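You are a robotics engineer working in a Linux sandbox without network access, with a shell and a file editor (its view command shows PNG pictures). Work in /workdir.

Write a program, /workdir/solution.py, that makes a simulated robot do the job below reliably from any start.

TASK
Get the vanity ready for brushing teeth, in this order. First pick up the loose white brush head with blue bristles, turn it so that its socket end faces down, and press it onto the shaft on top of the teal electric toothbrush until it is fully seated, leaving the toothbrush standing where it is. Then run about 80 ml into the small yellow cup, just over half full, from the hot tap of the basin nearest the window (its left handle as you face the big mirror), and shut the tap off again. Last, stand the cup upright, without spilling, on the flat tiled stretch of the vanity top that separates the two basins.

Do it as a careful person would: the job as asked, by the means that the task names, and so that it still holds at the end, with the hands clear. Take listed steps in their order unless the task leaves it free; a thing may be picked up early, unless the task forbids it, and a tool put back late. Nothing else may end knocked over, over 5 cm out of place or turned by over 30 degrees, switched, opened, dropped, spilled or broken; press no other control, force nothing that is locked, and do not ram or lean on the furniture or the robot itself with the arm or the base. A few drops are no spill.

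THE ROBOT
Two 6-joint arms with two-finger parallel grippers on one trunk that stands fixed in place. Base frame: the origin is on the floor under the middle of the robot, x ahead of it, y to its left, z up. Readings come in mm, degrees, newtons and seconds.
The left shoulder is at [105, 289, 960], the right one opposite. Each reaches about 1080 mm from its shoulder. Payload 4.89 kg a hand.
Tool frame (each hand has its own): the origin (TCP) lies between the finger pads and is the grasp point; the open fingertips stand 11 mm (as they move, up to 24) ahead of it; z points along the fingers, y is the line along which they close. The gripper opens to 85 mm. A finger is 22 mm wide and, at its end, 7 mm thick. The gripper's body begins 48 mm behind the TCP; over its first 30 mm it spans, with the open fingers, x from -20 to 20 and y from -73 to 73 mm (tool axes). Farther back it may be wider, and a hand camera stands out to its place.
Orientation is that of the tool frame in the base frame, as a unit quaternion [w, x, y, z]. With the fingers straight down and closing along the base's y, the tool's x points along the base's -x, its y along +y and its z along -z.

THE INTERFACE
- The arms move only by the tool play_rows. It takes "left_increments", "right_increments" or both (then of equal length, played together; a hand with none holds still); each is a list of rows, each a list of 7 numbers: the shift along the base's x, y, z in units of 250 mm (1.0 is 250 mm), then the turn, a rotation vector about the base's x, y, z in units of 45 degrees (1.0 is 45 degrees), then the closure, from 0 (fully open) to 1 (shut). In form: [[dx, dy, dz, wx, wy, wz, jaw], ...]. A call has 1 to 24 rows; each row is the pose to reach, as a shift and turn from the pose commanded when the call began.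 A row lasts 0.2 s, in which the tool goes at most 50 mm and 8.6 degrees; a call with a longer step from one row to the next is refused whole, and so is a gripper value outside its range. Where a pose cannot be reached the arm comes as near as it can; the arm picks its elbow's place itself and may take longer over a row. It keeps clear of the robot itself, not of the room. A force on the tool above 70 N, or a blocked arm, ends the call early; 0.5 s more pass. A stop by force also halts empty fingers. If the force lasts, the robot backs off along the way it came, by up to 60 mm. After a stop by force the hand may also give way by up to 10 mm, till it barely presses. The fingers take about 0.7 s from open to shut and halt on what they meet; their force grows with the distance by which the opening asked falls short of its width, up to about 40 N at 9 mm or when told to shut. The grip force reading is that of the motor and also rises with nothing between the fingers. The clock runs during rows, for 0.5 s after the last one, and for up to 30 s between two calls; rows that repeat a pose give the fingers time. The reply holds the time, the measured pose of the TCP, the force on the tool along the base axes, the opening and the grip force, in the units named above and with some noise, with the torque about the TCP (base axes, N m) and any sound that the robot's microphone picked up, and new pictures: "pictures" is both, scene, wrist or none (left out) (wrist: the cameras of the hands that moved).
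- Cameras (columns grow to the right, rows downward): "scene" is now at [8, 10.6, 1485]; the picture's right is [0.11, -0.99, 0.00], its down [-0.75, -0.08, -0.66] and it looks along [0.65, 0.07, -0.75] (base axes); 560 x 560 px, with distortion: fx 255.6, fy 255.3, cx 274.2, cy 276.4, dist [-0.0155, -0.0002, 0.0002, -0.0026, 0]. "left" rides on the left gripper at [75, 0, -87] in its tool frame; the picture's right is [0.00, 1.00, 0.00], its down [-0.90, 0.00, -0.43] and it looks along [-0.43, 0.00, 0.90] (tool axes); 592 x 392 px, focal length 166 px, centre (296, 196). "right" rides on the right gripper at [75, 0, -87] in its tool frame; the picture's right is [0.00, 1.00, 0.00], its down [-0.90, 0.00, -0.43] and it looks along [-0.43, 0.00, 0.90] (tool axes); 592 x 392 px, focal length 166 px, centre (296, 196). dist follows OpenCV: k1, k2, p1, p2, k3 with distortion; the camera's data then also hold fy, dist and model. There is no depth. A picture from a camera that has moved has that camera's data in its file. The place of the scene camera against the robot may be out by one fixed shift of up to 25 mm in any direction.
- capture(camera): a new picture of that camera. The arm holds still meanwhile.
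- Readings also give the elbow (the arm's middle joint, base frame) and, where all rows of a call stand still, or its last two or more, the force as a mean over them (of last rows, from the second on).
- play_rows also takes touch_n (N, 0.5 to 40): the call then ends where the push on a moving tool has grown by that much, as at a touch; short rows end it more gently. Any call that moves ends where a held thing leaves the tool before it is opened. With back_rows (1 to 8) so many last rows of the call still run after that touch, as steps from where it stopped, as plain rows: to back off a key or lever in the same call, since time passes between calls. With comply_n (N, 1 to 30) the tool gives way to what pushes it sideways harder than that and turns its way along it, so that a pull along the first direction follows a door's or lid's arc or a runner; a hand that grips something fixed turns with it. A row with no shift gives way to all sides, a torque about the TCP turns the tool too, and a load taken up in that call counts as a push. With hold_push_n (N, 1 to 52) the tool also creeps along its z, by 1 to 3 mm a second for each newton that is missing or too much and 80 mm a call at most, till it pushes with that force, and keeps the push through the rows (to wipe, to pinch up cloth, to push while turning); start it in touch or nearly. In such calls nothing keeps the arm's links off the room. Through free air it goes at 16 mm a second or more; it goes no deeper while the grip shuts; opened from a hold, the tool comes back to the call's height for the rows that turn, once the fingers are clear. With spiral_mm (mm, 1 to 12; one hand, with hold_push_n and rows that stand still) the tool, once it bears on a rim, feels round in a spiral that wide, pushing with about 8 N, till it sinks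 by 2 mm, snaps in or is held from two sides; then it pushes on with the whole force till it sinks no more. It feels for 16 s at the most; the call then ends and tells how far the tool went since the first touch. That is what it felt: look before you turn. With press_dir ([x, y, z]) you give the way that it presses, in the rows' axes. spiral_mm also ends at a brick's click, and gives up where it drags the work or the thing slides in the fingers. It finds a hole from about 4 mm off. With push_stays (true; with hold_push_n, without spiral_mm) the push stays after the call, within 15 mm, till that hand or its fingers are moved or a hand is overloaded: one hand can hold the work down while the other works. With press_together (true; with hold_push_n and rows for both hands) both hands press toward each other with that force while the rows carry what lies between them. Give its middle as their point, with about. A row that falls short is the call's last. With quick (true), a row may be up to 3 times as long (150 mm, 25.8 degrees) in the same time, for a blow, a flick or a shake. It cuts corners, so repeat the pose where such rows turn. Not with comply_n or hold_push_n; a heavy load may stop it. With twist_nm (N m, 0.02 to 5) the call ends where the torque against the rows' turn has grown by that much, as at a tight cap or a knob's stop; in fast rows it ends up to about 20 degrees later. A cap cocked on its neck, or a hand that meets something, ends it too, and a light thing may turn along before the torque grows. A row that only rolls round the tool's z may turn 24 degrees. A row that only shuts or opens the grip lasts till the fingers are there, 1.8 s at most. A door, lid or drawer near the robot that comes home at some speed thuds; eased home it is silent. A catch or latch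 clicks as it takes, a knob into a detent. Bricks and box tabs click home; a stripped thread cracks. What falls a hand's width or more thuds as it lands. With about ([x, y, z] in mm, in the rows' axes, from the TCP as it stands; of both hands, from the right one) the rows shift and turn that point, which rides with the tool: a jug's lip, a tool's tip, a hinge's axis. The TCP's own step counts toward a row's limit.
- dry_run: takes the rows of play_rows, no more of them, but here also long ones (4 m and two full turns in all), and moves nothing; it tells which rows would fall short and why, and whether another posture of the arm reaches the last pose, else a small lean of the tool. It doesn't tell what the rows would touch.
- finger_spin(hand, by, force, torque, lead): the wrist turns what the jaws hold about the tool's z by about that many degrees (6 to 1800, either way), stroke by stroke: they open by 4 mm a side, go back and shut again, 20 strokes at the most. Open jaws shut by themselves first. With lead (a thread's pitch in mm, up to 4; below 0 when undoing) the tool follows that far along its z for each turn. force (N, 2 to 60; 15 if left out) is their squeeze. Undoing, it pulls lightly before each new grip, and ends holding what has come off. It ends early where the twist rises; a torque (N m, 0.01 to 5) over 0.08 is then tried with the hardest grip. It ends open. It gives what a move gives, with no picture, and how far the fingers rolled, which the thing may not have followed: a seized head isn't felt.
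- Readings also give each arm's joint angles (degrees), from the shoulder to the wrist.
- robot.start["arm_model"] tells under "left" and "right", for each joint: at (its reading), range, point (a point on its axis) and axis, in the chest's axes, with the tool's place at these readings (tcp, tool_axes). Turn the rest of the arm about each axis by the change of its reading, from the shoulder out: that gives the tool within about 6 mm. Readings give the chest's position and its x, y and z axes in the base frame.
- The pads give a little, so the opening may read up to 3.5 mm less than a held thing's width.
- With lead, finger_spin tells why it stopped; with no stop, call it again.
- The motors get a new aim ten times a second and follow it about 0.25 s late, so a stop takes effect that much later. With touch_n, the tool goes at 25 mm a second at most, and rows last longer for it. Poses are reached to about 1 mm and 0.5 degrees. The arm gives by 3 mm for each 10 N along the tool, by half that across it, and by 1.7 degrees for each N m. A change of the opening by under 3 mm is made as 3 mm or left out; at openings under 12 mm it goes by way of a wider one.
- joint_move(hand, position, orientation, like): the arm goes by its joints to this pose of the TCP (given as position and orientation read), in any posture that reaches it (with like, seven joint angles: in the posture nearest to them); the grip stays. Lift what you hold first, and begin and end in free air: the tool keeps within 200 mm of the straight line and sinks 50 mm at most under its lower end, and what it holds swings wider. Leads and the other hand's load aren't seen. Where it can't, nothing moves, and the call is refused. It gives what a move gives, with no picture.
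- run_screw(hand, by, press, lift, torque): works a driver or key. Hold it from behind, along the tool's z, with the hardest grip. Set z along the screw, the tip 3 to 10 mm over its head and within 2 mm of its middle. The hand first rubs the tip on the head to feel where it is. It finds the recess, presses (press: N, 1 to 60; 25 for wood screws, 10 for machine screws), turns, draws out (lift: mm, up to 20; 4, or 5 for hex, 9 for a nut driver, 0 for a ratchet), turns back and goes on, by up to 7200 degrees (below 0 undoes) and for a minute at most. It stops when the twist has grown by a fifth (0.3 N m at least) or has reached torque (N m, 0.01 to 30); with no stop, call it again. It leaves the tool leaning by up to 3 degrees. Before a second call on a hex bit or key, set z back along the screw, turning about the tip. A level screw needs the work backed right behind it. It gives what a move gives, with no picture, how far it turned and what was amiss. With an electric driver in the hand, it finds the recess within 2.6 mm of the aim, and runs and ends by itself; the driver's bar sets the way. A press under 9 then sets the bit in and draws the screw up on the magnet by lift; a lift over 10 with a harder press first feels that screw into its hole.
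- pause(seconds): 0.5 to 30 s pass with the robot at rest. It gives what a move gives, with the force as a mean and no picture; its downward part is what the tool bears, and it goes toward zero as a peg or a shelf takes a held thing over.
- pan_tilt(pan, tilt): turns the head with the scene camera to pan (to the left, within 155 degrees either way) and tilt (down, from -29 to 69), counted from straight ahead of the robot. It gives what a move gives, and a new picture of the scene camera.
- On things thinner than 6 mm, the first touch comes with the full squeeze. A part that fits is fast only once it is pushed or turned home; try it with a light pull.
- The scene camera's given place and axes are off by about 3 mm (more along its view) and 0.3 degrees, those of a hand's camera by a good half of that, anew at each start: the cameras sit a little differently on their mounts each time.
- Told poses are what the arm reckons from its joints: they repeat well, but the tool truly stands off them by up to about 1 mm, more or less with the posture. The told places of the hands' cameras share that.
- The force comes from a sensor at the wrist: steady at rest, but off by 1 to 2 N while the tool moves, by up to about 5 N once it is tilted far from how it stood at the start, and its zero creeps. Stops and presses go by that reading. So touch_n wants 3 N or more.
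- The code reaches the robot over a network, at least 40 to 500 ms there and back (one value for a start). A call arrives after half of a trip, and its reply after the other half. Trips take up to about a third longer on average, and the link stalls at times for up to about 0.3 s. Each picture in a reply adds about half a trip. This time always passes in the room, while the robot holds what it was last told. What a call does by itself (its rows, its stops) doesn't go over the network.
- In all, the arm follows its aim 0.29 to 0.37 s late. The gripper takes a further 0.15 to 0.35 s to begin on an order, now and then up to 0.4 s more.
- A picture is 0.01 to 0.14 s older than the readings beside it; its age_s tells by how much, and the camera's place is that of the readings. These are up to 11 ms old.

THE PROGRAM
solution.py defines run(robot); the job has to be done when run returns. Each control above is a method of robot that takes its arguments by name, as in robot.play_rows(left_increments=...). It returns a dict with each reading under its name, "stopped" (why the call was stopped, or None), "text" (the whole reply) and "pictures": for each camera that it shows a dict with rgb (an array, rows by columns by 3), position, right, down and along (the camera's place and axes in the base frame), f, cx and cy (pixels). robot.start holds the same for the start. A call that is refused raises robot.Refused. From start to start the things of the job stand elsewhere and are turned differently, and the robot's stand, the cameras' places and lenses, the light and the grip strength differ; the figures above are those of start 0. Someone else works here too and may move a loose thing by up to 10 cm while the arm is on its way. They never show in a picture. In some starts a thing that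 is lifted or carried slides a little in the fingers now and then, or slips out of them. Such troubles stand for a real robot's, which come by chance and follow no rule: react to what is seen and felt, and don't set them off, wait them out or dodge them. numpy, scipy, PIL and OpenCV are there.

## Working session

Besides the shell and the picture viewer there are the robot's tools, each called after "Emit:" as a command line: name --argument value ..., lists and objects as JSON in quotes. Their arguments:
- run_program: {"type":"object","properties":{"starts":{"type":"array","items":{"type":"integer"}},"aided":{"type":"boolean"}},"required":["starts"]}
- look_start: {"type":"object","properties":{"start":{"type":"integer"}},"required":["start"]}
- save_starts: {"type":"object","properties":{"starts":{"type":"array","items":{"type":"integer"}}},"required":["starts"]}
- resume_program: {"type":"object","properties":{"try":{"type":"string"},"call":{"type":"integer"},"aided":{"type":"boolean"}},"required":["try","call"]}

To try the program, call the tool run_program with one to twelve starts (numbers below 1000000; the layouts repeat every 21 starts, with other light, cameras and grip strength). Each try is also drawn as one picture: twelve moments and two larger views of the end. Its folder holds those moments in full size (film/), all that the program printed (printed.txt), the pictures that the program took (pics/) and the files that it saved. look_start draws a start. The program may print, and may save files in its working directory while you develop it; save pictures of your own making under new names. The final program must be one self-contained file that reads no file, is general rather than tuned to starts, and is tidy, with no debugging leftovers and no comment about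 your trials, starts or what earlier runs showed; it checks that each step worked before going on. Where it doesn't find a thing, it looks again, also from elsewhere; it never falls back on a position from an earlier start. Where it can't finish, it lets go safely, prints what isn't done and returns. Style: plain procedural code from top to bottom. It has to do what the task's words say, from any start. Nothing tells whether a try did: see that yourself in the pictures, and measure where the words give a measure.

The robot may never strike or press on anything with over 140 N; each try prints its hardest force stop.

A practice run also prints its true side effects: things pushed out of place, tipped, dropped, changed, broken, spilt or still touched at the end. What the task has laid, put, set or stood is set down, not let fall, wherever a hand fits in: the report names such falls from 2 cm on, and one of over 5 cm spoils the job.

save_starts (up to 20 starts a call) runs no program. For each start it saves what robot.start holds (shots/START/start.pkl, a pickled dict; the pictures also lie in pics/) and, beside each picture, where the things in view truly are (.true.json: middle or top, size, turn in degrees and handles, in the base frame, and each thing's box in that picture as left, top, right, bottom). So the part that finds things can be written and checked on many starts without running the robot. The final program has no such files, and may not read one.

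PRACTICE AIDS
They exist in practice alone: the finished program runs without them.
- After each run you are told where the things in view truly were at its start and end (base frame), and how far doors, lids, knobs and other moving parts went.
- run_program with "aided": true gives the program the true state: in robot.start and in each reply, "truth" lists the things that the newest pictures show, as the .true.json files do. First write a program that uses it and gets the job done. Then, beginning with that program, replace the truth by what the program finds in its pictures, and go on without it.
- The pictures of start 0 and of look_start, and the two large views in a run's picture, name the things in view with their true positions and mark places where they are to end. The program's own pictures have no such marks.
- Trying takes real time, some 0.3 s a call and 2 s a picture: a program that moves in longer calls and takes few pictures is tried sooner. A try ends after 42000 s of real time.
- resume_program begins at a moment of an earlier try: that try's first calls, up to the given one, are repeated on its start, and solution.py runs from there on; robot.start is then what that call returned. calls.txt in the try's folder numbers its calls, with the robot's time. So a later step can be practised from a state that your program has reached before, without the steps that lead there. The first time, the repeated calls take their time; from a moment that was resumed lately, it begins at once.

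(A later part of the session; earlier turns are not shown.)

```bash
cd /workdir && ls && ls runs | tail -20 && ls runs/015_start0 && cat runs/015_start0/debug.txt; echo ------; cat runs/015_start0/printed.txt
```

```text
build.py
dev
pics
runs
shots
solution.py
src
start0
tab.py
009_start0
010_start0
011_start0
012_start0
013_start0
013_start21
014_start0
014_start1
014_start11
014_start14
014_start18
014_start2
014_start20
014_start3
014_start4
014_start5
014_start6
014_start8
015_start0
015_start1
calls.txt
debug.txt
film
film.png
pics
printed.txt
solution.py
5.1 vanity [714.4 523.1   0.1] 0.64 []
10.4    teal [686.1  89. ] 0.94
10.4    yellow [773.1 160.7] 0.92
12.2    teal [685.6  90. ] 0.83
12.2    yellow [773.3 161.2] 0.97
12.2 fingers [np.float64(0.0910445525806281), np.float64(0.021968421705135067), None]
12.2    room 20
14.1    teal [685.   89.1] 0.93
14.1    yellow [773.2 160.8] 0.94
14.1 head [576.9 190.1   1.6] 0.91 65 -11 0.33
14.1    room 31.4
14.1    room 20
17.1 head [579.8 189.7  -0.3] 0.98 65 -9 0.32
17.1 head [548.3 356.4  -0.8] 0.69 66 11 -0.68
19.2 head [580.8 189.7  -0.2] 0.99 65 -10 0.15
24.2 stop left stopped in row 11 (left hand): the force on the tool changed by as much as was asked; the commanded pose now lies on the row's line, as far along as t [630.8 189.3 938.5] [-0.5, 0.3, 1.7]
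24.2    touched -0.5818181818182211 -0.5292293270654227
27.4    grip head 14.0 40.0
29.1    room 20.6
29.1    room 20
32.4    teal [689.2  92.6] 0.93
32.4    room 20.0
39.7    teal [689.7  92.6] 0.79
39.7    brush edges [0.7 0.1] 0.24 0
39.7    head edges [np.float64(-1.7917346614334972), np.float64(-1.6116456686374603)] [-1.7 -1.7 -1.7 -1.7 -1.7 -1.7 -1.7 -1.7 -1.7 -1.7 -1.7 -1.7 -1.7 -1.7 -1.7 -1.7 -1.7 -1.7 -1.8]
39.7    sight 0.38 (np.float64(-1.6918939054900302), np.float64(-0.16452661006056876), np.float64(-1.0240570745916566), True)
40.9    teal [690.4  93.6] 0.7
40.9    brush edges [ 0.5 -0.2] 0.15 0
40.9    head edges [np.float64(-0.21234654453876894), np.float64(-0.06779604987414725)] [-0.2 -0.2 -0.2 -0.2 -0.2 -0.2 -0.1 -0.1 -0.1 -0.2 -0.1 -0.1 -0.1 -0.1 -0.1 -0.1 -0.1 -0.1 -0.2]
40.9    sight 0.15 (np.float64(-0.14399101875507475), np.float64(0.15758023697252388), np.float64(-0.28769190170677134), True)
44.1    teal [752.5  18.2] 0.57
44.1    brush edges [3.6 4. ] 0.07 0
44.1    holder 3.8155756258903484 [686.9  89.5 913. ] [45.1  0.  30.7] 75
45.3    steer [-2.2 -3.2 -0. ]
46.2    steer [-0.8 -0.  -0. ]
47.1    steer [ 0.5  0.4 -0. ]
48.0    steer [-0.8 -1.  -0. ]
49.0    steer [ 0.1  0.1 -0. ]
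51.6 stop left stopped in row 10 (left hand): the force on the tool changed by as much as was asked; the commanded pose now lies on the row's line, as far along as t [ 673.5  102.4 1126. ] [0.3, 0.2, -1.5]
51.6    poke [0. 0. 0.] True [-0.7  0.2 -4.5] [0.3, 0.2, -1.5]
52.9    steer [ 0.7 -1.  -0. ]
53.8    steer [ 0.6 -0.  -0. ]
54.7    steer [-0.3  0.1 -0. ]
55.6    steer [-0.3  0.1 -0. ]
57.8 stop left stopped in row 8 (left hand): the force on the tool changed by as much as was asked; the commanded pose now lies on the row's line, as far along as th [ 674.5  101.2 1129.7] [0.0, 0.4, -2.2]
57.8    poke [ 0.9 -0.9  0. ] True [ 0.3 -1.  -0.8] [0.0, 0.4, -2.2]
58.9    steer [-1.5  1.9 -0. ]
59.8    steer [ 0.   0.3 -0. ]
62.4 stop left stopped in row 10 (left hand): the force on the tool changed by as much as was asked; the commanded pose now lies on the row's line, as far along as t [ 673.6  102.8 1126.1] [0.0, 0.6, -1.0]
62.4    poke [-0.9  0.9  0. ] True [-0.6  0.6 -4.4] [0.0, 0.6, -1.0]
63.7    steer [ 1.3  0.4 -0. ]
64.6    steer [ 0.7  0.3 -0. ]
65.5    steer [ 0.6  0.2 -0. ]
66.5    steer [-0.6 -0.  -0. ]
67.4    steer [-0.6 -0.1 -0. ]
68.3    steer [ 0.2  0.1 -0. ]
71.0 stop left stopped in row 10 (left hand): the force on the tool changed by as much as was asked; the commanded pose now lies on the row's line, as far along as t [ 674.2  103.  1126.3] [0.2, 0.7, -1.3]
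71.0    poke [0.9 0.9 0. ] True [ 0.   0.8 -4.2] [0.2, 0.7, -1.3]
72.3    steer [-1.1 -1.8 -0. ]
73.2    steer [-1.2 -0.5 -0. ]
74.1    steer [-0.3 -0.6 -0. ]
75.0    steer [ 0.9 -0.4 -0. ]
75.9    steer [-0.4  0.8 -0. ]
76.8    steer [-0.2 -0.4 -0. ]
77.7    steer [-0.3 -0.5 -0. ]
78.6    steer [ 0.6  0.7 -0. ]
79.5    steer [-0.3  0.5 -0. ]
80.4    steer [-0.2 -0.4 -0. ]
83.5 stop left stopped in row 8 (left hand): the force on the tool changed by as much as was asked; the commanded pose now lies on the row's line, as far along as th [ 673.3  101.7 1129.9] [0.4, 0.5, -1.2]
83.5    poke [-0.9 -0.9  0. ] True [-0.9 -0.5 -0.6] [0.4, 0.5, -1.2]
84.6    steer [ 2.4  0.3 -0. ]
85.5    steer [ 0.4  0.1 -0. ]
86.5    steer [ 0.5  0.1 -0. ]
87.3    steer [ 0.5  0.1 -0. ]
88.2    steer [-0.6 -0.1 -0. ]
89.2    steer [-0.6 -0.1 -0. ]
90.0    steer [ 0.3 -0.  -0. ]
91.0    steer [ 0.2  0.  -0. ]
93.1 stop left stopped in row 8 (left hand): the force on the tool changed by as much as was asked; the commanded pose now lies on the row's line, as far along as th [ 674.6  102.2 1129.8] [0.2, 0.5, -1.2]
93.1    poke [1.3 0.  0. ] True [ 0.4  0.  -0.7] [0.2, 0.5, -1.2]
94.2    steer [-2.1  0.1 -0. ]
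95.1    steer [-1.1  0.4 -0. ]
96.0    steer [-0.3  0.3 -0. ]
96.8    steer [-0.3  0.3 -0. ]
97.7    steer [ 0.9 -0.5 -0. ]
98.6    steer [-0.2  0.5 -0. ]
99.5    steer [ 0.1 -0.6 -0. ]
100.4    steer [-0.1  0.6 -0. ]
101.3    steer [-0.3  0.5 -0. ]
102.3    steer [ 0.2 -0.5 -0. ]
105.2 stop left stopped in row 7 (left hand): the force on the tool changed by as much as was asked; the commanded pose now lies on the row's line, as far along as th [ 672.7  102.1 1129.9] [-0.2, 1.0, -1.3]
105.2    poke [-1.3 -0.   0. ] True [-1.4  0.  -0.6] [-0.2, 1.0, -1.3]
106.4    steer [ 1.4  1.1 -0. ]
107.3    steer [ 0.6  0.3 -0. ]
108.2    steer [-0.4 -0.1 -0. ]
109.2    steer [-0.4 -0.1 -0. ]
110.1    steer [ 0.7  0.  -0. ]
111.0    steer [-0.4  0.1 -0. ]
111.9    steer [ 0.7  0.2 -0. ]
112.8    steer [-0.3 -0.1 -0. ]
115.4 stop left stopped in row 10 (left hand): the force on the tool changed by as much as was asked; the commanded pose now lies on the row's line, as far along as t [ 674.3  103.2 1125.9] [0.2, 0.3, -1.6]
115.4    poke [-0.   1.3  0. ] True [ 0.1  1.  -4.6] [0.2, 0.3, -1.6]
116.8    steer [-0.  -2.5 -0. ]
117.7    steer [-0.3 -0.4 -0. ]
118.5    steer [-0.4 -0.5 -0. ]
119.4    steer [ 0.8  0.6 -0. ]
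120.3    steer [-0.6  0.4 -0. ]
121.2    steer [-0.4 -0.4 -0. ]
122.2    steer [ 0.8 -0.3 -0. ]
123.1    steer [-0.4  0.3 -0. ]
124.0    steer [-0.4  0.3 -0. ]
124.9    steer [ 0.6 -0.5 -0. ]
128.0 stop left stopped in row 8 (left hand): the force on the tool changed by as much as was asked; the commanded pose now lies on the row's line, as far along as th [ 674.4  100.4 1130.1] [0.4, 0.7, -1.1]
128.0    poke [ 0.  -1.3  0. ] True [ 0.5 -1.8 -0.3] [0.4, 0.7, -1.1]
129.9    room 35.5
129.9    room 20
130.8    teal [690.6  93.4] 0.92
130.8    room 20
133.5    teal [690.9  93.6] 0.75
133.5    brush edges [0.6 0.2] 0.13 0
133.5    head edges [np.float64(1.0070194214114203), np.float64(1.1408555503144877)] [1.1 1.1 1.1 1.1 1.1 1.1 1.1 1.1 1.1 1.1 1.1 1.1 1.1 1.1 1.  1.  1.  1.  1. ]
133.5    sight 0.38 (np.float64(1.0924998531589223), np.float64(-0.3375782684538388), np.float64(-0.5706004290429517), True)
136.6    teal [752.7  17.1] 0.57
136.6    brush edges [5.  5.4] 0.07 0
136.6    holder 5.171713046023135 [687.1  89.5 913. ] [45.3  0.  31.9] 75
137.8    steer [-3.6 -2.9 -0. ]
138.7    steer [-0.5 -0.4 -0. ]
139.6    steer [-0.6 -0.5 -0. ]
140.5    steer [-0.6 -0.5 -0. ]
141.4    steer [ 0.3  0.6 -0. ]
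142.4    steer [ 0.5 -0.4 -0. ]
143.3    steer [-0.7 -0.6 -0. ]
144.2    steer [ 0.5  0.7 -0. ]
145.1    steer [-0.7  0.6 -0. ]
146.0    steer [ 0.5 -0.4 -0. ]
149.6 stop left stopped in row 10 (left hand): the force on the tool changed by as much as was asked; the commanded pose now lies on the row's line, as far along as t [ 673.6  103.6 1126. ] [-0.1, 0.0, -2.0]
149.6    poke [0. 0. 0.] True [ 0.2  0.6 -5. ] [-0.1, 0.0, -2.0]
150.5    push 1125.9 [0.2, 0.3, 1.7] []
151.4    push 1124.7 [-0.3, 0.9, 6.1] []
152.3    push 1121.1 [0.4, 1.1, 3.2] []
153.2    push 1119.9 [-0.1, 1.4, 7.5] []
154.1    push 1119.4 [0.1, 1.5, 11.3] []
155.0    push 1118.7 [-0.2, 2.0, 15.1] []
155.9    push 1117.8 [-0.2, 2.3, 19.5] []
156.8    push 1116.8 [0.4, 2.1, 23.2] []
157.7    push 1113.0 [1.6, 0.8, 18.0] ['heard: snap']
158.6    push 1112.8 [1.3, 1.8, 24.4] []
164.0    teal [687.7  93.1] 0.9
164.0    room 20
167.6    room 20
171.3    teal [682.3  93.2] 0.6
171.3    yellow [772.8 161.2] 0.97
171.3    yellow [772.8 161.2] 0.97
171.3    room 20
174.6 faucet [714.8 516.4] 0.65
174.6 lever -1.5 0.75
174.6    room 20
183.2    lever grip 39.6 [-4.3, -0.4, -0.4]
184.8    turned [0.5, 1.5, -0.3] [-0.06, 0.12, -0.39]
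190.1    room 20
193.5    teal [1420.7   -9.6] 0.55
193.5 lever 10.0 0.89
193.5    room 23.9
193.5    room 20
199.0    teal [683.6  87.8] 0.96
199.0    yellow [772.4 163.2] 0.95
200.6    teal [682.4  82.8] 0.81
200.6    yellow [772.6 163.1] 0.95
206.4    grip cup 61.6 38.8
207.7    room 20
214.2    cup in hand [-0.6 -0.3  2.9] 0.96 38.25 [73 83 81 80 78 73 69 67 68 69 72 76 77 81 81]
217.6    under [-0.81, 0.1, -0.9] [-0.2 -0.8  0.3]
217.6    cup in hand [-0.1 -0.7  3. ] 0.96 38.25 [73 75 75 79 78 77 71 67 65 65 68 73 80 84 83]
219.2    t 3.9 0.1
219.2    cup in hand [-0.1 -0.7  3.1] 0.97 38.25 [68 78 76 78 77 76 71 70 67 70 69 73 78 83 82]
220.7    t 5.4 0.2
220.7    cup in hand [-0.1 -0.8  3.2] 0.96 38.25 [70 74 76 76 78 77 75 71 70 71 70 72 78 83 83]
222.3    t 7.0 0.29
222.3    cup in hand [-0.  -0.7  3.1] 0.96 38.25 [71 77 76 80 78 76 70 68 72 72 76 78 82 84 82]
223.9    t 8.6 0.4
223.9    cup in hand [-0.1 -0.8  3. ] 0.96 38.25 [72 77 78 79 78 77 73 71 70 69 68 73 78 82 83]
225.5    t 10.2 0.48
225.5    cup in hand [-0.  -0.8  3.1] 0.97 38.25 [71 79 79 79 78 77 75 71 69 71 74 78 81 83 83]
227.0    t 11.7 0.58
230.1    cup in hand [-0.5 -1.2  3.4] 0.96 38.5 [74 68 35 66 77 72 70 69 68 69 72 76 76 78 80]
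230.1    level 44.0
230.1 volume 77.2 flow 6.18
232.5    room 20.5
232.5    room 19.1
240.2 stop left stopped in row 8 (left hand): the force on the tool changed by as much as was asked; the commanded pose now lies on the row's line, as far along as th [893.  284.3 983.4] [-0.5, -0.1, 0.3]
240.2    set down 0.5
245.4    yellow [892.9 278.9] 0.96
245.4    room 20
248.7    teal [1347.7   53.1] 0.6
248.7    yellow [893.4 276.7] 0.97
248.7 lever 10.0 0.88
248.7    room 20
258.3    lever grip 39.6 [-1.7, 0.1, -0.8]
260.1    turned [-13.5, -4.7, -0.9] [-0.25, -0.2, 0.78]
265.7    room 20
268.9    teal [1346.3   52.7] 0.69
268.9    yellow [893.3 276.1] 0.96
268.9 lever -1.0 0.81
268.9    room 26.3
268.9    room 20
272.2    yellow [892.8 278.8] 0.95
273.7    yellow [893.1 278.6] 0.94
279.7    grip cup 60.8 36.6
281.0    room 30.3
281.0    room 20
285.5 stop left stopped in row 9 (left hand): the force on the tool changed by as much as was asked; the commanded pose now lies on the row's line, as far along as th [865.8 136.5 983.1] [-0.1, 0.0, -0.3]
285.5    set down 0.0
290.6    yellow [865.5 136.6] 0.94
290.6    room 20
------
Trying again: the socket did not find the shaft
The cup holds about 77 ml.
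Done.
```

```bash
cd /workdir && cat src/a_base.py src/b_move.py
```

```text
"""Fit the brush head on the toothbrush, run 80 ml of hot water into the cup, stand the cup down.

Lengths are in mm, angles in degrees. A pose is [x, y, z, heading, pitch, roll] of a TCP in the
base frame: at zero angles the fingers point down, and pitch leans them toward the heading.
The vanity's frame has its origin under the middle of the window-side basin, x toward the big
mirror and y toward the window.
"""
import cv2
import numpy as np
from scipy.optimize import minimize
from scipy.spatial.transform import Rotation

# The vanity, in its own frame.
TOP = 913.0
BASIN_RADII = (218.0, 256.0)
FRONT_X, MIRROR_X, WALL_Y = -272.0, 274.0, 373.0
STRETCH_X, STRETCH_Y = (-234.0, 246.0), (-857.0, -297.0)
HOT_PIVOT, COLD_PIVOT, LEVER_Z = (174.0, 116.0), (174.0, -84.0), 970.0
SPOUT_Y = 16.0
SPOUT_PROFILE = ((50.0, 1001.0), (80.0, 1029.0), (113.0, 1042.0), (191.0, 1042.0))

# The things: outlines as (height, radius).
BRUSH_OUTLINE = ((0.0, 15.0), (55.0, 15.0), (127.0, 13.0), (150.0, 8.2))
SHAFT_LENGTH = 16.0
SHAFT_TIP = TOP + BRUSH_OUTLINE[-1][0] + SHAFT_LENGTH
HEAD_LENGTH, HEAD_RADIUS = 70.0, 7.0
CUP_OUTLINE = ((0.0, 22.0), (70.0, 33.0))
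CUP_HEIGHT, CUP_WALL, CUP_BOTTOM = CUP_OUTLINE[-1][0], 1.5, 2.0
WANTED_ML = 80.0

# The hands.
FULL_OPENING = 85.0
CAMERA_MOUNT = np.array([75.0, 0.0, -87.0])
UP = np.array([0.0, 0.0, 1.0])
HEAD_GRIP = 45.0   # from the socket end
CUP_PITCH = 25.0

# Places in the base frame: the right hand's rest, and where the left hand first looks for the basin.
RIGHT_REST = (380.0, -380.0, 1270.0)
FIRST_LOOKS = ((650, 400, 1250), (600, 550, 1280), (560, 250, 1280))

# Places in the vanity's frame: viewpoints (with heading and pitch), and where the cup may stand.
STRETCH_LOOKS = (((-110, -390, 1250), 0, 5), ((60, -400, 1230), 0, 20), ((-20, -400, 1160), 0, 0),
                 ((-20, -330, 1220), -50, 20), ((-20, -520, 1220), 40, 20), ((-60, -600, 1250), 0, 10),
                 ((0, -150, 1240), 0, 15), ((-40, 100, 1240), 0, 10))
FAUCET_LOOKS = ((126, 53, 1160), (100, 90, 1160), (110, 0, 1180))
PARKING_PLACES = ((178, -232), (-154, 273))
GOAL_PLACES = tuple((x, y) for y in (-380, -440, -500) for x in (150, 90, 30, -30, -90))

state = {}   # the robot, its last reply and each hand's commanded pose and opening
world = {}   # where the vanity and the things were last seen


class Trouble(Exception):
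    """A step did not go as it should."""


# ---------------------------------------------------------------- geometry

def turn(axis, degrees):
    return cv2.Rodrigues(np.radians(degrees) * np.asarray(axis, float))[0]


def direction(heading):
    return turn(UP, heading)[:, 0]


def heading_of(vector):
    return np.degrees(np.arctan2(vector[1], vector[0]))


def pose_at(position, heading=0.0, pitch=0.0, roll=0.0):
    return np.array([*position, heading, pitch, roll], float)


def tool_axes(pose):
    return turn(UP, pose[3]) @ turn([0, -1, 0], pose[4]) @ np.diag([-1.0, 1.0, -1.0]) @ turn(UP, pose[5])


def pose_placing(tool_point, place, heading, pitch, roll=0.0):
    """The pose that brings a point of the tool frame to a place."""
    pose = pose_at(place, heading, pitch, roll)
    return shifted(pose, -tool_axes(pose) @ tool_point)


def shifted(pose, shift):
    return pose + np.r_[shift, 0.0, 0.0, 0.0]


def backed_off(pose, distance):
    return shifted(pose, -distance * tool_axes(pose)[:, 2])


def at_height(pose, z):
    return shifted(pose, (z - pose[2]) * UP)


def from_vanity(points, frame=None):
    x, y, yaw = world["vanity"] if frame is None else frame
    return np.asarray(points, float) @ turn(UP, yaw).T + [x, y, 0.0]


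def to_vanity(points):
    x, y, yaw = world["vanity"]
    return (np.asarray(points, float) - [x, y, 0.0]) @ turn(UP, yaw)


def vanity_pose(position, heading=0.0, pitch=0.0, roll=0.0):
    return pose_at(from_vanity(position), heading + world["vanity"][2], pitch, roll)


def circle(radius, z, count=32):
    angles = np.linspace(0, 2 * np.pi, count, endpoint=False)
    return np.c_[radius * np.cos(angles), radius * np.sin(angles), np.full(count, z)]


def climb(score, start, steps):
    """The best point near start, and its score."""
    simplex = np.vstack([start, start + np.diag(np.asarray(steps, float))])
    found = minimize(lambda x: -score(x), start, method="Nelder-Mead",
                     options={"initial_simplex": simplex, "xatol": 0.05, "fatol": 1e-4})
    return found.x, -found.fun


# ---------------------------------------------------------------- moving

def measured(hand):
    reply = state["reply"]
    w, x, y, z = reply[hand + "_orientation"]
    return np.array(reply[hand + "_position"], float), Rotation.from_quat([x, y, z, w]).as_matrix()


def begin(robot):
    state.clear()
    world.clear()
    state.update(robot=robot, reply=robot.start, load=None, load_name=None, head_on=False, tap_open=False, trickle=10.5)
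    for hand in ("left", "right"):
        position, axes = measured(hand)
        heading = heading_of(axes[:, 1]) - 90
        pitch = np.degrees(np.arctan2(axes[:, 2] @ direction(heading), -axes[2, 2]))
        state[hand] = {"pose": pose_at(position, heading, pitch), "axes": axes,
                       "opening": FULL_OPENING, "camera_aside": 0.0}


def pose_of(hand):
    return state[hand]["pose"]


def width():
    return state["reply"]["left_gripper_width"]


def wait(seconds):
    state["reply"] = state["robot"].pause(seconds=seconds)


def between(start, goal, step=45.0, angle=8.0):
    change = goal - start
    count = int(np.ceil(max(np.linalg.norm(change[:3]) / step, np.abs(change[3:]).sum() / angle, 1)))
    return [start + change * k / count for k in range(1, count + 1)]


def play(hand, poses, opening=None, touch=None):
    """Goes through the poses, one a row. Tells whether a touch of so many newtons ended the move."""
    arm = state[hand]
    if opening is not None:
        arm["opening"] = opening
    if not np.allclose(arm["axes"], tool_axes(arm["pose"]), atol=0.005):
        poses = [arm["pose"]] + poses
    for first in range(0, len(poses), 24):
        part = poses[first:first + 24]
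        rows = [[*((pose - arm["pose"])[:3] / 250).tolist(),
                 *(Rotation.from_matrix(tool_axes(pose) @ arm["axes"].T).as_rotvec(degrees=True) / 45).tolist(),
                 1 - arm["opening"] / FULL_OPENING] for pose in part]
        guard = {} if touch is None else {"touch_n": touch}
        reply = state["reply"] = state["robot"].play_rows(**{hand + "_increments": rows}, **guard)
        position, axes = measured(hand)
        pose, stopped = part[-1], reply["stopped"]
        if stopped:
            log('stop', hand, stopped[:150], position, reply[hand + '_force'])  # DEBUG
            path = [point for a, b in zip([arm["pose"]] + part, part) for point in between(a, b, 0.25, 0.5)]
            pose = min(path, key=lambda p: np.linalg.norm(p[:3] - position) + 50 * np.abs(tool_axes(p) - axes).max())
        touched = bool(stopped) and "as much as was asked" in stopped
        if stopped and not touched:
            arm.update(pose=np.r_[position, pose[3:]], axes=axes)
            raise Trouble(stopped)
        arm.update(pose=pose, axes=tool_axes(pose))
        if touched:
            return True
    return False


def move(hand, goal, step=45.0, angle=8.0, opening=None, touch=None):
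    return play(hand, between(pose_of(hand), goal, step, angle), opening, touch)


def set_fingers(opening, hand="left"):
    play(hand, [pose_of(hand)] * 6, opening)


def steer(tool_point, place):
    """Brings a point of the left tool frame over a place, to a fraction of a millimetre."""
    for _ in range(10):
        position, axes = measured("left")
        miss = (place - position - axes @ tool_point) * [1, 1, 0]
        log('   steer', miss)  # DEBUG
        if np.linalg.norm(miss) < 0.3:
            return
        move("left", shifted(pose_of("left"), 0.8 * miss))


# ---------------------------------------------------------------- keeping clear

def arm_frames(hand, angles):
    """The TCP, the tool's axes and each joint's point and axis at these joint angles."""
    start = state["robot"].start
    model = start["arm_model"][hand]
    rotation, shift = np.array(start["chest axes"], float).T, np.array(start["chest position"], float)
    points, axes = [], []
    for point, axis, at, angle in zip(np.array(model["point"]), np.array(model["axis"]), model["at"], angles):
        points.append(rotation @ point + shift)
        axes.append(rotation @ axis)
        rotation = rotation @ turn(axis, angle - at)
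        shift = points[-1] - rotation @ point
    return (rotation @ model["tcp"] + shift, rotation @ np.transpose(model["tool_axes"]),
            np.array(points), np.array(axes))


def solve_arm(hand, pose, angles):
    """The joint angles near the given ones that reach a pose, or None."""
    low, high = np.transpose(state["robot"].start["arm_model"][hand]["range"])
    free, wanted = high > low, tool_axes(pose)
    angles = np.array(angles, float)
    for _ in range(40):
        tcp, tool, points, axes = arm_frames(hand, angles)
        error = np.r_[pose[:3] - tcp, 300 * Rotation.from_matrix(wanted @ tool.T).as_rotvec()]
        if np.linalg.norm(error) < 1:
            return angles
        jacobian = np.c_[np.cross(axes, tcp - points), 300 * axes][free]
        change = np.degrees(np.linalg.solve(jacobian @ jacobian.T + 25 * np.eye(len(jacobian)), jacobian @ error))
        angles[free] += change * min(1, 15 / np.abs(change).max())
        angles = np.clip(angles, low + 2 * free, high - 2 * free)
    return None


def arm_balls(hand, angles, opening, load=None):
    """Balls (x, y, z, radius) that enclose the fingers with their load, and those of hand and forearm."""
    tcp, tool, points, _ = arm_frames(hand, angles)
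    share = opening / FULL_OPENING
    tip, knuckle = 24 - 13 * share ** 2.5, 43 + 11 * share
    finger = np.array([[0, opening / 2 + 4, tip - 9, 11], [0, opening / 2 + 8, tip - 28, 14]])
    link = np.array([[0, knuckle * (0.6 + 0.35 * share), -35, 20], [0, knuckle, -60, 20], [0, knuckle - 4, -85, 22]])
    fingers = np.vstack([finger, finger * [1, -1, 1, 1]] + ([] if load is None else [load]))
    body = np.vstack([link, link * [1, -1, 1, 1], [
        [0, 0, -68, 28], [0, 0, -105, 40], [0, 0, -140, 42], [0, 0, -185, 45], [0, 0, -242, 58],
        [-36, 0, -98, 24], [80, 0, -96, 27], [45, 0, -105, 20]]])
    fingers, body = (np.c_[tcp + balls[:, :3] @ tool.T, balls[:, 3]] for balls in (fingers, body))
    forearm = np.vstack([np.linspace(points[3], points[4], 6), points[5]])
    return fingers, np.vstack([body, np.c_[forearm, np.full(len(forearm), 60.0)]])


def obstacles(ignore=None):
    """What stands on the vanity, as upright columns (x, y, radius, top)."""
    xs, zs = np.array(SPOUT_PROFILE).T
    fixed = [[0, y, BASIN_RADII[0] - 10, TOP + 32] for y in (-38, 0, 38)]
    fixed += [[x, SPOUT_Y, 27, np.interp(x + 20, xs, zs)] for x in range(72, 200, 25)]
    fixed += [[HOT_PIVOT[0], HOT_PIVOT[1] + y, 28, LEVER_Z + 2] for y in (0, 25, 50)]
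    fixed += [[COLD_PIVOT[0], COLD_PIVOT[1] - y, 28, LEVER_Z + 2] for y in (0, 25, 50)]
    fixed = np.array(fixed, float)
    columns = [np.c_[from_vanity(fixed[:, :3])[:, :2], fixed[:, 2:]], world.get("clutter", np.zeros((0, 4)))]
    for name, radius, top in (("brush", BRUSH_OUTLINE[0][1], world.get("brush_top", SHAFT_TIP)),
                              ("cup", CUP_OUTLINE[-1][1], TOP + CUP_HEIGHT)):
        if world.get(name) is not None and name != ignore:
            columns.append([[*world[name][:2], radius, top]])
    return np.vstack(columns)


def clearance(hand, poses, opening=None, load=None, ignore=None, other_pose=None):
    """The least gap between the arm and anything else over these poses; -inf where it can't reach."""
    other = "right" if hand == "left" else "left"
    other_angles = state["reply"][other + "_joint angles"]
    if other_pose is not None:
        other_angles = solve_arm(other, other_pose, other_angles)
    if other_angles is None:
        return -np.inf
    other_balls = np.vstack(arm_balls(other, other_angles, state[other]["opening"]))
    opening = state[hand]["opening"] if opening is None else opening
    columns, angles, least = obstacles(ignore), state["reply"][hand + "_joint angles"], np.inf
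    for pose in poses:
        angles = solve_arm(hand, pose, angles)
        if angles is None:
            return -np.inf
        fingers, body = arm_balls(hand, angles, opening, load)
        balls = np.vstack([fingers, body])
        aside = np.linalg.norm(balls[:, None, :2] - columns[:, :2], axis=2) - columns[:, 2]
        above = balls[:, None, 2] - columns[:, 3]
        to_columns = np.hypot(aside.clip(0), above.clip(0)) + np.maximum(aside, above).clip(None, 0)
        to_other = np.linalg.norm(balls[:, None, :3] - other_balls[:, :3], axis=2) - other_balls[:, 3]
        x, y, _ = to_vanity(balls[:, :3]).T
        gaps = np.c_[to_columns, to_other, MIRROR_X - x, WALL_Y - y].min(1) - balls[:, 3]
        least = min(least, gaps.min(), (body[:, 2] - body[:, 3] - TOP).min())
    return least


def roomiest(options, gap_of, enough=20.0):
    """The first option that leaves enough room, else the one that leaves the most."""
    best, best_gap = None, -np.inf
    for option in options:
        gap = gap_of(option)
        if gap > best_gap + 1:
            best, best_gap = option, gap
        if gap >= enough:
            break
    log('   room', round(best_gap, 1))  # DEBUG
    if best_gap < -3:
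        raise Trouble("there is no room for the arm")
    return best


def travel(hand, goal, opening=None, step=45.0):
    """Goes to a pose over whatever is in the way, no higher than it takes."""
    start = pose_of(hand)
    load = state["load"] if hand == "left" else None
    wide = max(state[hand]["opening"], opening or 0)

    def way(z):
        return [start, at_height(start, max(z, start[2])), at_height(goal, max(z, goal[2])), goal]

    def gap_of(z):
        corners = way(z)
        poses = [pose for a, b in zip(corners, corners[1:]) for pose in between(a, b, 25, 12)]
        return min(clearance(hand, poses, wide, load) - ends, 0) + 20

    ends = np.clip(clearance(hand, [start, goal], wide, load) - 2, -20, 20)
    lowest = min(start[2], goal[2])
    corners = way(roomiest(np.arange(lowest, max(lowest, 1300) + 1, 30), gap_of))
    play(hand, [pose for a, b in zip(corners, corners[1:]) if np.any(a != b) for pose in between(a, b, step)]
         or [goal], opening)
    if np.linalg.norm(measured(hand)[0] - goal[:3]) > 8:
        raise Trouble("the %s arm did not get where it should" % hand)
```

```bash
cd /workdir && cat src/c_vision.py
```

```text
# ---------------------------------------------------------------- pictures

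def prepared(picture):
    """A picture with its colour cast taken out, its log brightness and its camera."""
    rgb = np.asarray(picture["rgb"], np.float32)
    grey = (rgb.min(2) > 0.7 * rgb.max(2)) & (rgb.min(2) > 40) & (rgb.max(2) < 250)
    if grey.sum() > 1000:
        cast = rgb[grey].mean(0)
        rgb = rgb * (cast.mean() / cast)
    return {"rgb": rgb, "light": np.log(rgb.mean(2) + 10), "f": picture["f"],
            "centre": np.array([picture["cx"], picture["cy"]], float),
            "position": np.array(picture["position"], float),
            "axes": np.array([picture["right"], picture["down"], picture["along"]], float)}


def project(view, points):
    local = (points - view["position"]) @ view["axes"].T
    return view["centre"] + view["f"] * local[..., :2] / np.maximum(local[..., 2:], 1.0)


def onto_level(view, pixel, z):
    ray = np.r_[(pixel - view["centre"]) / view["f"], 1.0] @ view["axes"]
    return view["position"] + ray * (z - view["position"][2]) / min(ray[2], -0.05)


def sample(view, image, points):
    """The image's values where these points of the room appear; NaN outside the picture."""
    pixels = project(view, points).astype(np.float32).reshape(-1, points.shape[-2], 2)
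    values = cv2.remap(np.asarray(image, np.float32), pixels, None, cv2.INTER_LINEAR,
                       borderMode=cv2.BORDER_CONSTANT, borderValue=(np.nan,) * 3)
    return values.reshape(points.shape[:-1] + image.shape[2:])


def contrast(view, bright, dark):
    """How far each point of one set is brighter than its partner, from -1 to 1."""
    step = sample(view, view["light"], bright) - sample(view, view["light"], dark)
    return np.nan_to_num(np.tanh(step / 0.2))


def colour_mask(view, name):
    rgb = cv2.GaussianBlur(view["rgb"], (0, 0), 0.6)
    hue, saturation, value = cv2.split(cv2.cvtColor(rgb, cv2.COLOR_RGB2HSV))
    low, high, least = {"orange": (10, 36, 0.3), "yellow": (37, 64, 0.42),
                        "teal": (170, 203, 0.25), "blue": (210, 250, 0.28)}[name]
    mask = ((hue > low) & (hue < high) & (saturation > least) & (saturation * value > 12)).astype(np.uint8)
    if name == "yellow":
        mask = cv2.morphologyEx(mask, cv2.MORPH_CLOSE, np.ones((7, 7)))
    return mask > 0


def blobs(mask, least_area):
    """The convex outline of each patch in the mask, largest first."""
    count, labels, stats, _ = cv2.connectedComponentsWithStats(mask.astype(np.uint8))
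    corners = np.array([[-0.4, 0], [0.4, 0], [0, -0.4], [0, 0.4]])
    outlines = []
    for label in 1 + np.argsort(-stats[1:, cv2.CC_STAT_AREA])[:12]:
        if stats[label, cv2.CC_STAT_AREA] >= least_area:
            pixels = np.argwhere(labels == label)[:, None, ::-1] + corners
            outlines.append(cv2.convexHull(pixels.reshape(-1, 2).astype(np.float32))[:, 0])
    return outlines


def middle_of(outline):
    moments = cv2.moments(outline)
    return np.array([moments["m10"], moments["m01"]]) / moments["m00"]


def overlap(view, outline, points):
    """Intersection over union of an outline in the picture and the silhouette of some points."""
    silhouette = cv2.convexHull(project(view, points).astype(np.float32))
    shared = cv2.intersectConvexConvex(outline, silhouette)[0]
    return shared / (cv2.contourArea(outline) + cv2.contourArea(silhouette) - shared)


def solid(outline):
    return np.vstack([circle(radius, height) for height, radius in outline])


# ---------------------------------------------------------------- finding the vanity

def basin_edges(gap):
    """Points just inside and just outside the basin's outline and the top's front edge."""
    ring = circle(1.0, 0.0, 90)
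    front = np.array([[FRONT_X, y, 0.0] for y in np.linspace(-450, 330, 30)])
    return [np.vstack([ring * [BASIN_RADII[0] + side, BASIN_RADII[1] + side, 0], front - [side, 0, 0]])
            + (TOP + 2) * UP for side in (-gap, gap)]


def lever_edges(pivot, angle, gap):
    """Points just outside and just inside a lever's plate, which reaches along +y at no angle."""
    sides = []
    for side in (gap, -gap):
        rim = [[x * (18 + side), y, 0] for x in (-1, 1) for y in np.linspace(18, 62, 10)]
        rim += [[18 + side, y, 0] for y in np.linspace(-12, 12, 6)]
        rim += [[x, 65 + side, 0] for x in np.linspace(-14, 14, 8)]
        sides.append(np.array(rim) @ turn(UP, angle).T + [*pivot, LEVER_Z])
    return sides


def faucet_edges(gap):
    """Points just outside and just inside the spout and the shut levers."""
    xs, zs = np.array(SPOUT_PROFILE).T
    hot, cold = lever_edges(HOT_PIVOT, 0, gap), lever_edges(COLD_PIVOT, 0, gap)
    sides = []
    for k, side in enumerate((gap, -gap)):
        spout = [[x, SPOUT_Y + y * (22 + side), np.interp(x, xs, zs)]
                 for y in (-1, 1) for x in np.linspace(90, 185, 12)]
        sides.append(np.vstack([spout, hot[k], cold[k] * [1, -1, 1] + [0, 2 * COLD_PIVOT[1], 0]]))
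    return sides


def edge_score(view, edges, frame):
    return contrast(view, *(from_vanity(side, frame) for side in edges)).mean()


def see_vanity(view):
    """The vanity's frame (x, y, yaw) from the basin's outline, or None."""
    under = onto_level(view, view["centre"], TOP)
    grid = np.mgrid[-240:241:6, -360:361:6, 0:1].reshape(3, -1).T + under * [1, 1, 0]
    tries = []
    for yaw in range(-12, 13, 3):
        bright, dark = (grid[:, None] + side @ turn(UP, yaw).T for side in basin_edges(5.0))
        place = grid[contrast(view, bright, dark).mean(1).argmax()]
        tries.append(climb(lambda frame: edge_score(view, basin_edges(3.5), frame),
                           np.r_[place[:2], yaw], (3, 3, 1)))
    frame, score = max(tries, key=lambda found: found[1])
    log('vanity', frame.round(1), round(score, 2), sorted(round(s, 2) for f, s in tries if np.abs(f - frame)[:2].max() > 15)[-1:])  # DEBUG
    return frame if score > 0.3 else None


def see_faucet(view):
    """The vanity's frame, set right by the spout and the levers, or None."""
    edges, yaw = faucet_edges(2.0), world["vanity"][2]
    places = world["vanity"][:2] + np.mgrid[-12:13:3, -12:13:3].reshape(2, -1).T

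    def score(place):
        return edge_score(view, edges, (*place, yaw))

    place, best = climb(score, max(places, key=score), (2, 2))
    log('faucet', place.round(1), round(best, 2))  # DEBUG
    return np.r_[place, yaw] if best > 0.3 else None


def see_lever(view):
    """How far the hot lever stands open, or None."""
    angles = np.arange(-6.0, 60.0, 0.5)
    scores = [edge_score(view, lever_edges(HOT_PIVOT, angle, 1.5), world["vanity"]) for angle in angles]
    log('lever', angles[np.argmax(scores)], round(max(scores), 2))  # DEBUG
    return angles[np.argmax(scores)] if max(scores) > 0.25 else None


def see_clutter(views):
    """Columns (x, y, radius, top) that enclose the cloth and the bottle on the stretch."""
    grid = np.mgrid[FRONT_X + 30:MIRROR_X - 20:16, STRETCH_Y[0]:STRETCH_Y[1]:16, TOP:TOP + 220:15]
    points = from_vanity(grid.reshape(3, -1, grid.shape[-1]).transpose(1, 2, 0))
    seen, free = np.zeros((2,) + points.shape[:2], bool)
    for view in views:
        orange = colour_mask(view, "orange").astype(np.uint8)
        for blob in blobs(colour_mask(view, "yellow"), 40):
            cv2.fillConvexPoly(orange, blob.round().astype(np.int32), 0)
        orange = cv2.dilate(cv2.erode(orange, np.ones((5, 5))), np.ones((7, 7))) > 0
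        bare = ~orange & ~colour_mask(view, "teal") & ~colour_mask(view, "yellow") & (view["rgb"].max(2) > 60)
        seen |= sample(view, orange, points) > 0.5
        free |= sample(view, bare, points) > 0.5
    layers = np.cumprod(~free, axis=1).sum(1) * seen[:, 0]
    return np.c_[points[:, 0, :2], np.full(len(points), 12.0), TOP + 15.0 * layers][layers > 0]


# ---------------------------------------------------------------- finding the things

def on_vanity(place):
    x, y, _ = to_vanity(place)
    return FRONT_X < x < MIRROR_X and STRETCH_Y[0] < y < WALL_Y


def see_standing(view, colour, outline):
    """Where the foot of a round thing stands upright on the top, or None."""
    points = solid(outline)
    for blob in blobs(colour_mask(view, colour), 40)[:4]:
        start = onto_level(view, middle_of(blob), TOP + outline[-1][0] * 0.55)
        place, score = climb(lambda xy: overlap(view, blob, points + [*xy, TOP]), start[:2], (5, 5))
        if score > .5: log('  ', colour, place.round(1), round(score, 2))  # DEBUG
        if score > 0.8 and on_vanity([*place, TOP]):
            return np.r_[place, TOP]
    return None


def see_brush(view):
    return see_standing(view, "teal", BRUSH_OUTLINE)


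def see_cup(view):
    return see_standing(view, "yellow", CUP_OUTLINE)


def see_head(view):
    """The lying head as (x, y of its socket end, heading toward the bristles), or None."""
    sides = []
    for side in (-2.0, 2.0):
        rim = [[x, y * (HEAD_RADIUS + side), 0] for x in np.linspace(3, 55, 14) for y in (-1, 1)]
        sides.append(np.array(rim + [[-side, y, 0] for y in np.linspace(-4, 4, 6)]))

    def score(lie):
        edges = contrast(view, *(side @ turn(UP, lie[2]).T + [*lie[:2], TOP + HEAD_RADIUS] for side in sides))
        one, other, end = edges[0:28:2].mean(), edges[1:28:2].mean(), edges[28:].mean()
        return (one + other + min(one, other) + end) / 4

    best, best_score = None, 0.4
    for blob in blobs(colour_mask(view, "blue"), 3):
        bristles = onto_level(view, middle_of(blob), TOP + HEAD_RADIUS)
        scale = np.linalg.norm(bristles - view["position"]) / view["f"]
        if not on_vanity(bristles) or cv2.contourArea(blob) * scale ** 2 > 800:
            continue
        lies = [np.r_[(bristles - turn(UP, heading) @ [HEAD_LENGTH - 5, aside, 0])[:2], heading]
                for heading in range(-180, 180, 4) for aside in (-9, -6, -3, 0, 3, 6, 9)]
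        lie, fit = climb(score, max(lies, key=score), (2, 2, 2))
        along, aside, _ = (bristles - [*lie[:2], 0]) @ turn(UP, lie[2])
        tube = sample(view, view["light"], sides[0] @ turn(UP, lie[2]).T + [*lie[:2], TOP + HEAD_RADIUS])
        white = np.median(tube) - np.median(view["light"][:int(view["centre"][1])])
        log('head', lie.round(1), round(fit, 2), round(along), round(aside), round(white, 2))  # DEBUG
        if fit > best_score and white > -0.15 and abs(along - HEAD_LENGTH + 5) < 8 and abs(aside) < 14:
            best, best_score = lie, fit
    return best


# ---------------------------------------------------------------- measuring

def edge_shifts(view, line, outward, slack, sign):
    """For each point of a line, how far outward the red rises (sign 1) or falls (-1); NaN if nowhere."""
    steps = np.arange(-slack - 2, slack + 2, 0.1)
    red = cv2.GaussianBlur(view["rgb"][..., 0], (0, 0), 0.6)
    strip = np.nan_to_num(sample(view, red, line[:, None] + steps[:, None] * outward))
    slope = sign * np.gradient(cv2.GaussianBlur(strip, (21, 1), 3), steps, axis=1)
    peak, at = slope.max(1), steps[slope.argmax(1)]
    weight = (slope - peak[:, None] / 2).clip(0) * (np.abs(steps - at[:, None]) < 2.5) + 1e-9
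    return np.where((peak > 4) & (np.abs(at) < slack), weight @ steps / weight.sum(1), np.nan)


def side_shifts(view, axis, radii, across, slack, sign):
    """How far the two edges of a round thing lie along across from where its axis would put them."""
    return [side * edge_shifts(view, axis + side * np.outer(radii, across), side * across, slack, sign)
            for side in (-1, 1)]


def agreed(values, spread):
    """The middle of the values if most of them are there and agree, else None."""
    known = values[~np.isnan(values)]
    if len(known) < 0.4 * len(values):
        return None
    close = known[np.abs(known - np.median(known)) < spread]
    return close.mean() if len(close) >= 0.4 * len(values) else None


def sight_line(view, place):
    """Level unit vectors from the camera toward a place and across that."""
    along = direction(heading_of(place - view["position"]))
    return along, np.cross(along, UP)


def fingers_aside(view, hand):
    """How far along the tool's y the middle between the open fingers seems to lie, or None."""
    position, axes = measured(hand)
    axis = position + np.linspace([-11, 0, -20], [-11, 0, 6], 27) @ axes.T
    shifts = side_shifts(view, axis, np.full(len(axis), FULL_OPENING / 2), axes[:, 1], 6, -1)
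    return agreed(np.mean(shifts, axis=0), 0.5)


def brush_aside(view, foot, heights):
    """How far across the line of sight the toothbrush's axis lies from where it was thought, or None."""
    radii = np.interp(heights, *np.transpose(BRUSH_OUTLINE))
    shifts = side_shifts(view, foot + np.outer(heights, UP), radii, sight_line(view, foot)[1], 6, 1)
    log('   brush edges', np.nanmedian(shifts, axis=1), np.nanstd(np.mean(shifts, axis=0)).round(2), np.isnan(np.mean(shifts, axis=0)).sum())  # DEBUG
    return agreed(np.mean(shifts, axis=0), 0.5)


def head_before_brush(view, socket):
    """The held head against the teal body: (shift across the view, lean, shift up, whether both sides show)."""
    along, across = sight_line(view, socket)
    heights = np.arange(4.0, 23.0)
    shifts = side_shifts(view, socket + np.outer(heights, UP), np.full(len(heights), HEAD_RADIUS), across, 9, -1)
    sides = [agreed(shift, 1.5) for shift in shifts]
    log('   head edges', sides, np.mean(shifts, axis=0))  # DEBUG
    if None in sides or abs(sides[0] - sides[1]) > 2.5:
        shown = [side for side in sides if side is not None]
        return (max(shown, key=abs), 0.0, 0.0, False) if shown else None
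    middle = np.mean(shifts, axis=0)
    good = np.abs(middle - np.mean(sides)) < 2
    if good.sum() < 6:
        return None
    lean = np.degrees(np.polyfit(heights[good], middle[good], 1)[0])
    aside = np.median(middle[good])
    rim = socket - HEAD_RADIUS * along + np.outer(aside + np.linspace(-2.5, 2.5, 7), across)
    end = agreed(edge_shifts(view, rim, -UP, 14, -1), 1.5)
    return None if end is None else (aside, lean, -end, True)


def water_in_cup(view):
    """The millilitres in the held cup, or None while the water is too low to be seen."""
    outlines = blobs(colour_mask(view, "yellow"), 1500)
    if not outlines:
        raise Trouble("the cup is not in the hand")
    points = solid(CUP_OUTLINE)
    foot, fit = climb(lambda place: overlap(view, outlines[0], points + place),
                      measured("left")[0] - CUP_HEIGHT * UP, (3, 3, 3))
    if fit < 0.85:
        raise Trouble("the cup does not hang upright in the hand")
    along, across = sight_line(view, foot)
    heights, radii = np.transpose(CUP_OUTLINE)
    levels = np.arange(20.0, CUP_HEIGHT - 2, 0.25)
    inner = np.interp(levels, heights, radii) - CUP_WALL
    far_side = np.array([np.cos(a) * along + np.sin(a) * across for a in np.radians(np.linspace(-24, 24, 17))])
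    wall = foot + inner[:, None, None] * far_side + levels[:, None, None] * UP
    rise = (foot[2] + CUP_HEIGHT - wall[..., 2:]) / (view["position"][2] - wall[..., 2:])
    at_rim = wall + rise * (view["position"] - wall) - foot
    shown = np.linalg.norm(at_rim[..., :2], axis=2) < radii[-1] - CUP_WALL - 3
    saturation = sample(view, cv2.cvtColor(view["rgb"] + 4, cv2.COLOR_RGB2HSV)[..., 1], wall)
    rows = shown.sum(1) >= 5
    wet = np.array([np.median(row[mask]) for row, mask in zip(saturation[rows], shown[rows])])
    log('   cup in hand', (foot + CUP_HEIGHT * UP - measured("left")[0]), round(fit, 2), levels[rows][0], (100 * wet[::8]).astype(int))  # DEBUG
    split = np.cumsum(np.r_[0, 0.58 - wet]).argmax()
    if split < 4:
        return None
    level = levels[rows][0] + 0.25 * split
    low, high = np.interp([CUP_BOTTOM, level], heights, radii) - CUP_WALL
    log('   level', level)  # DEBUG
    return np.pi / 3000 * (level - CUP_BOTTOM) * (low * low + low * high + high * high)
```

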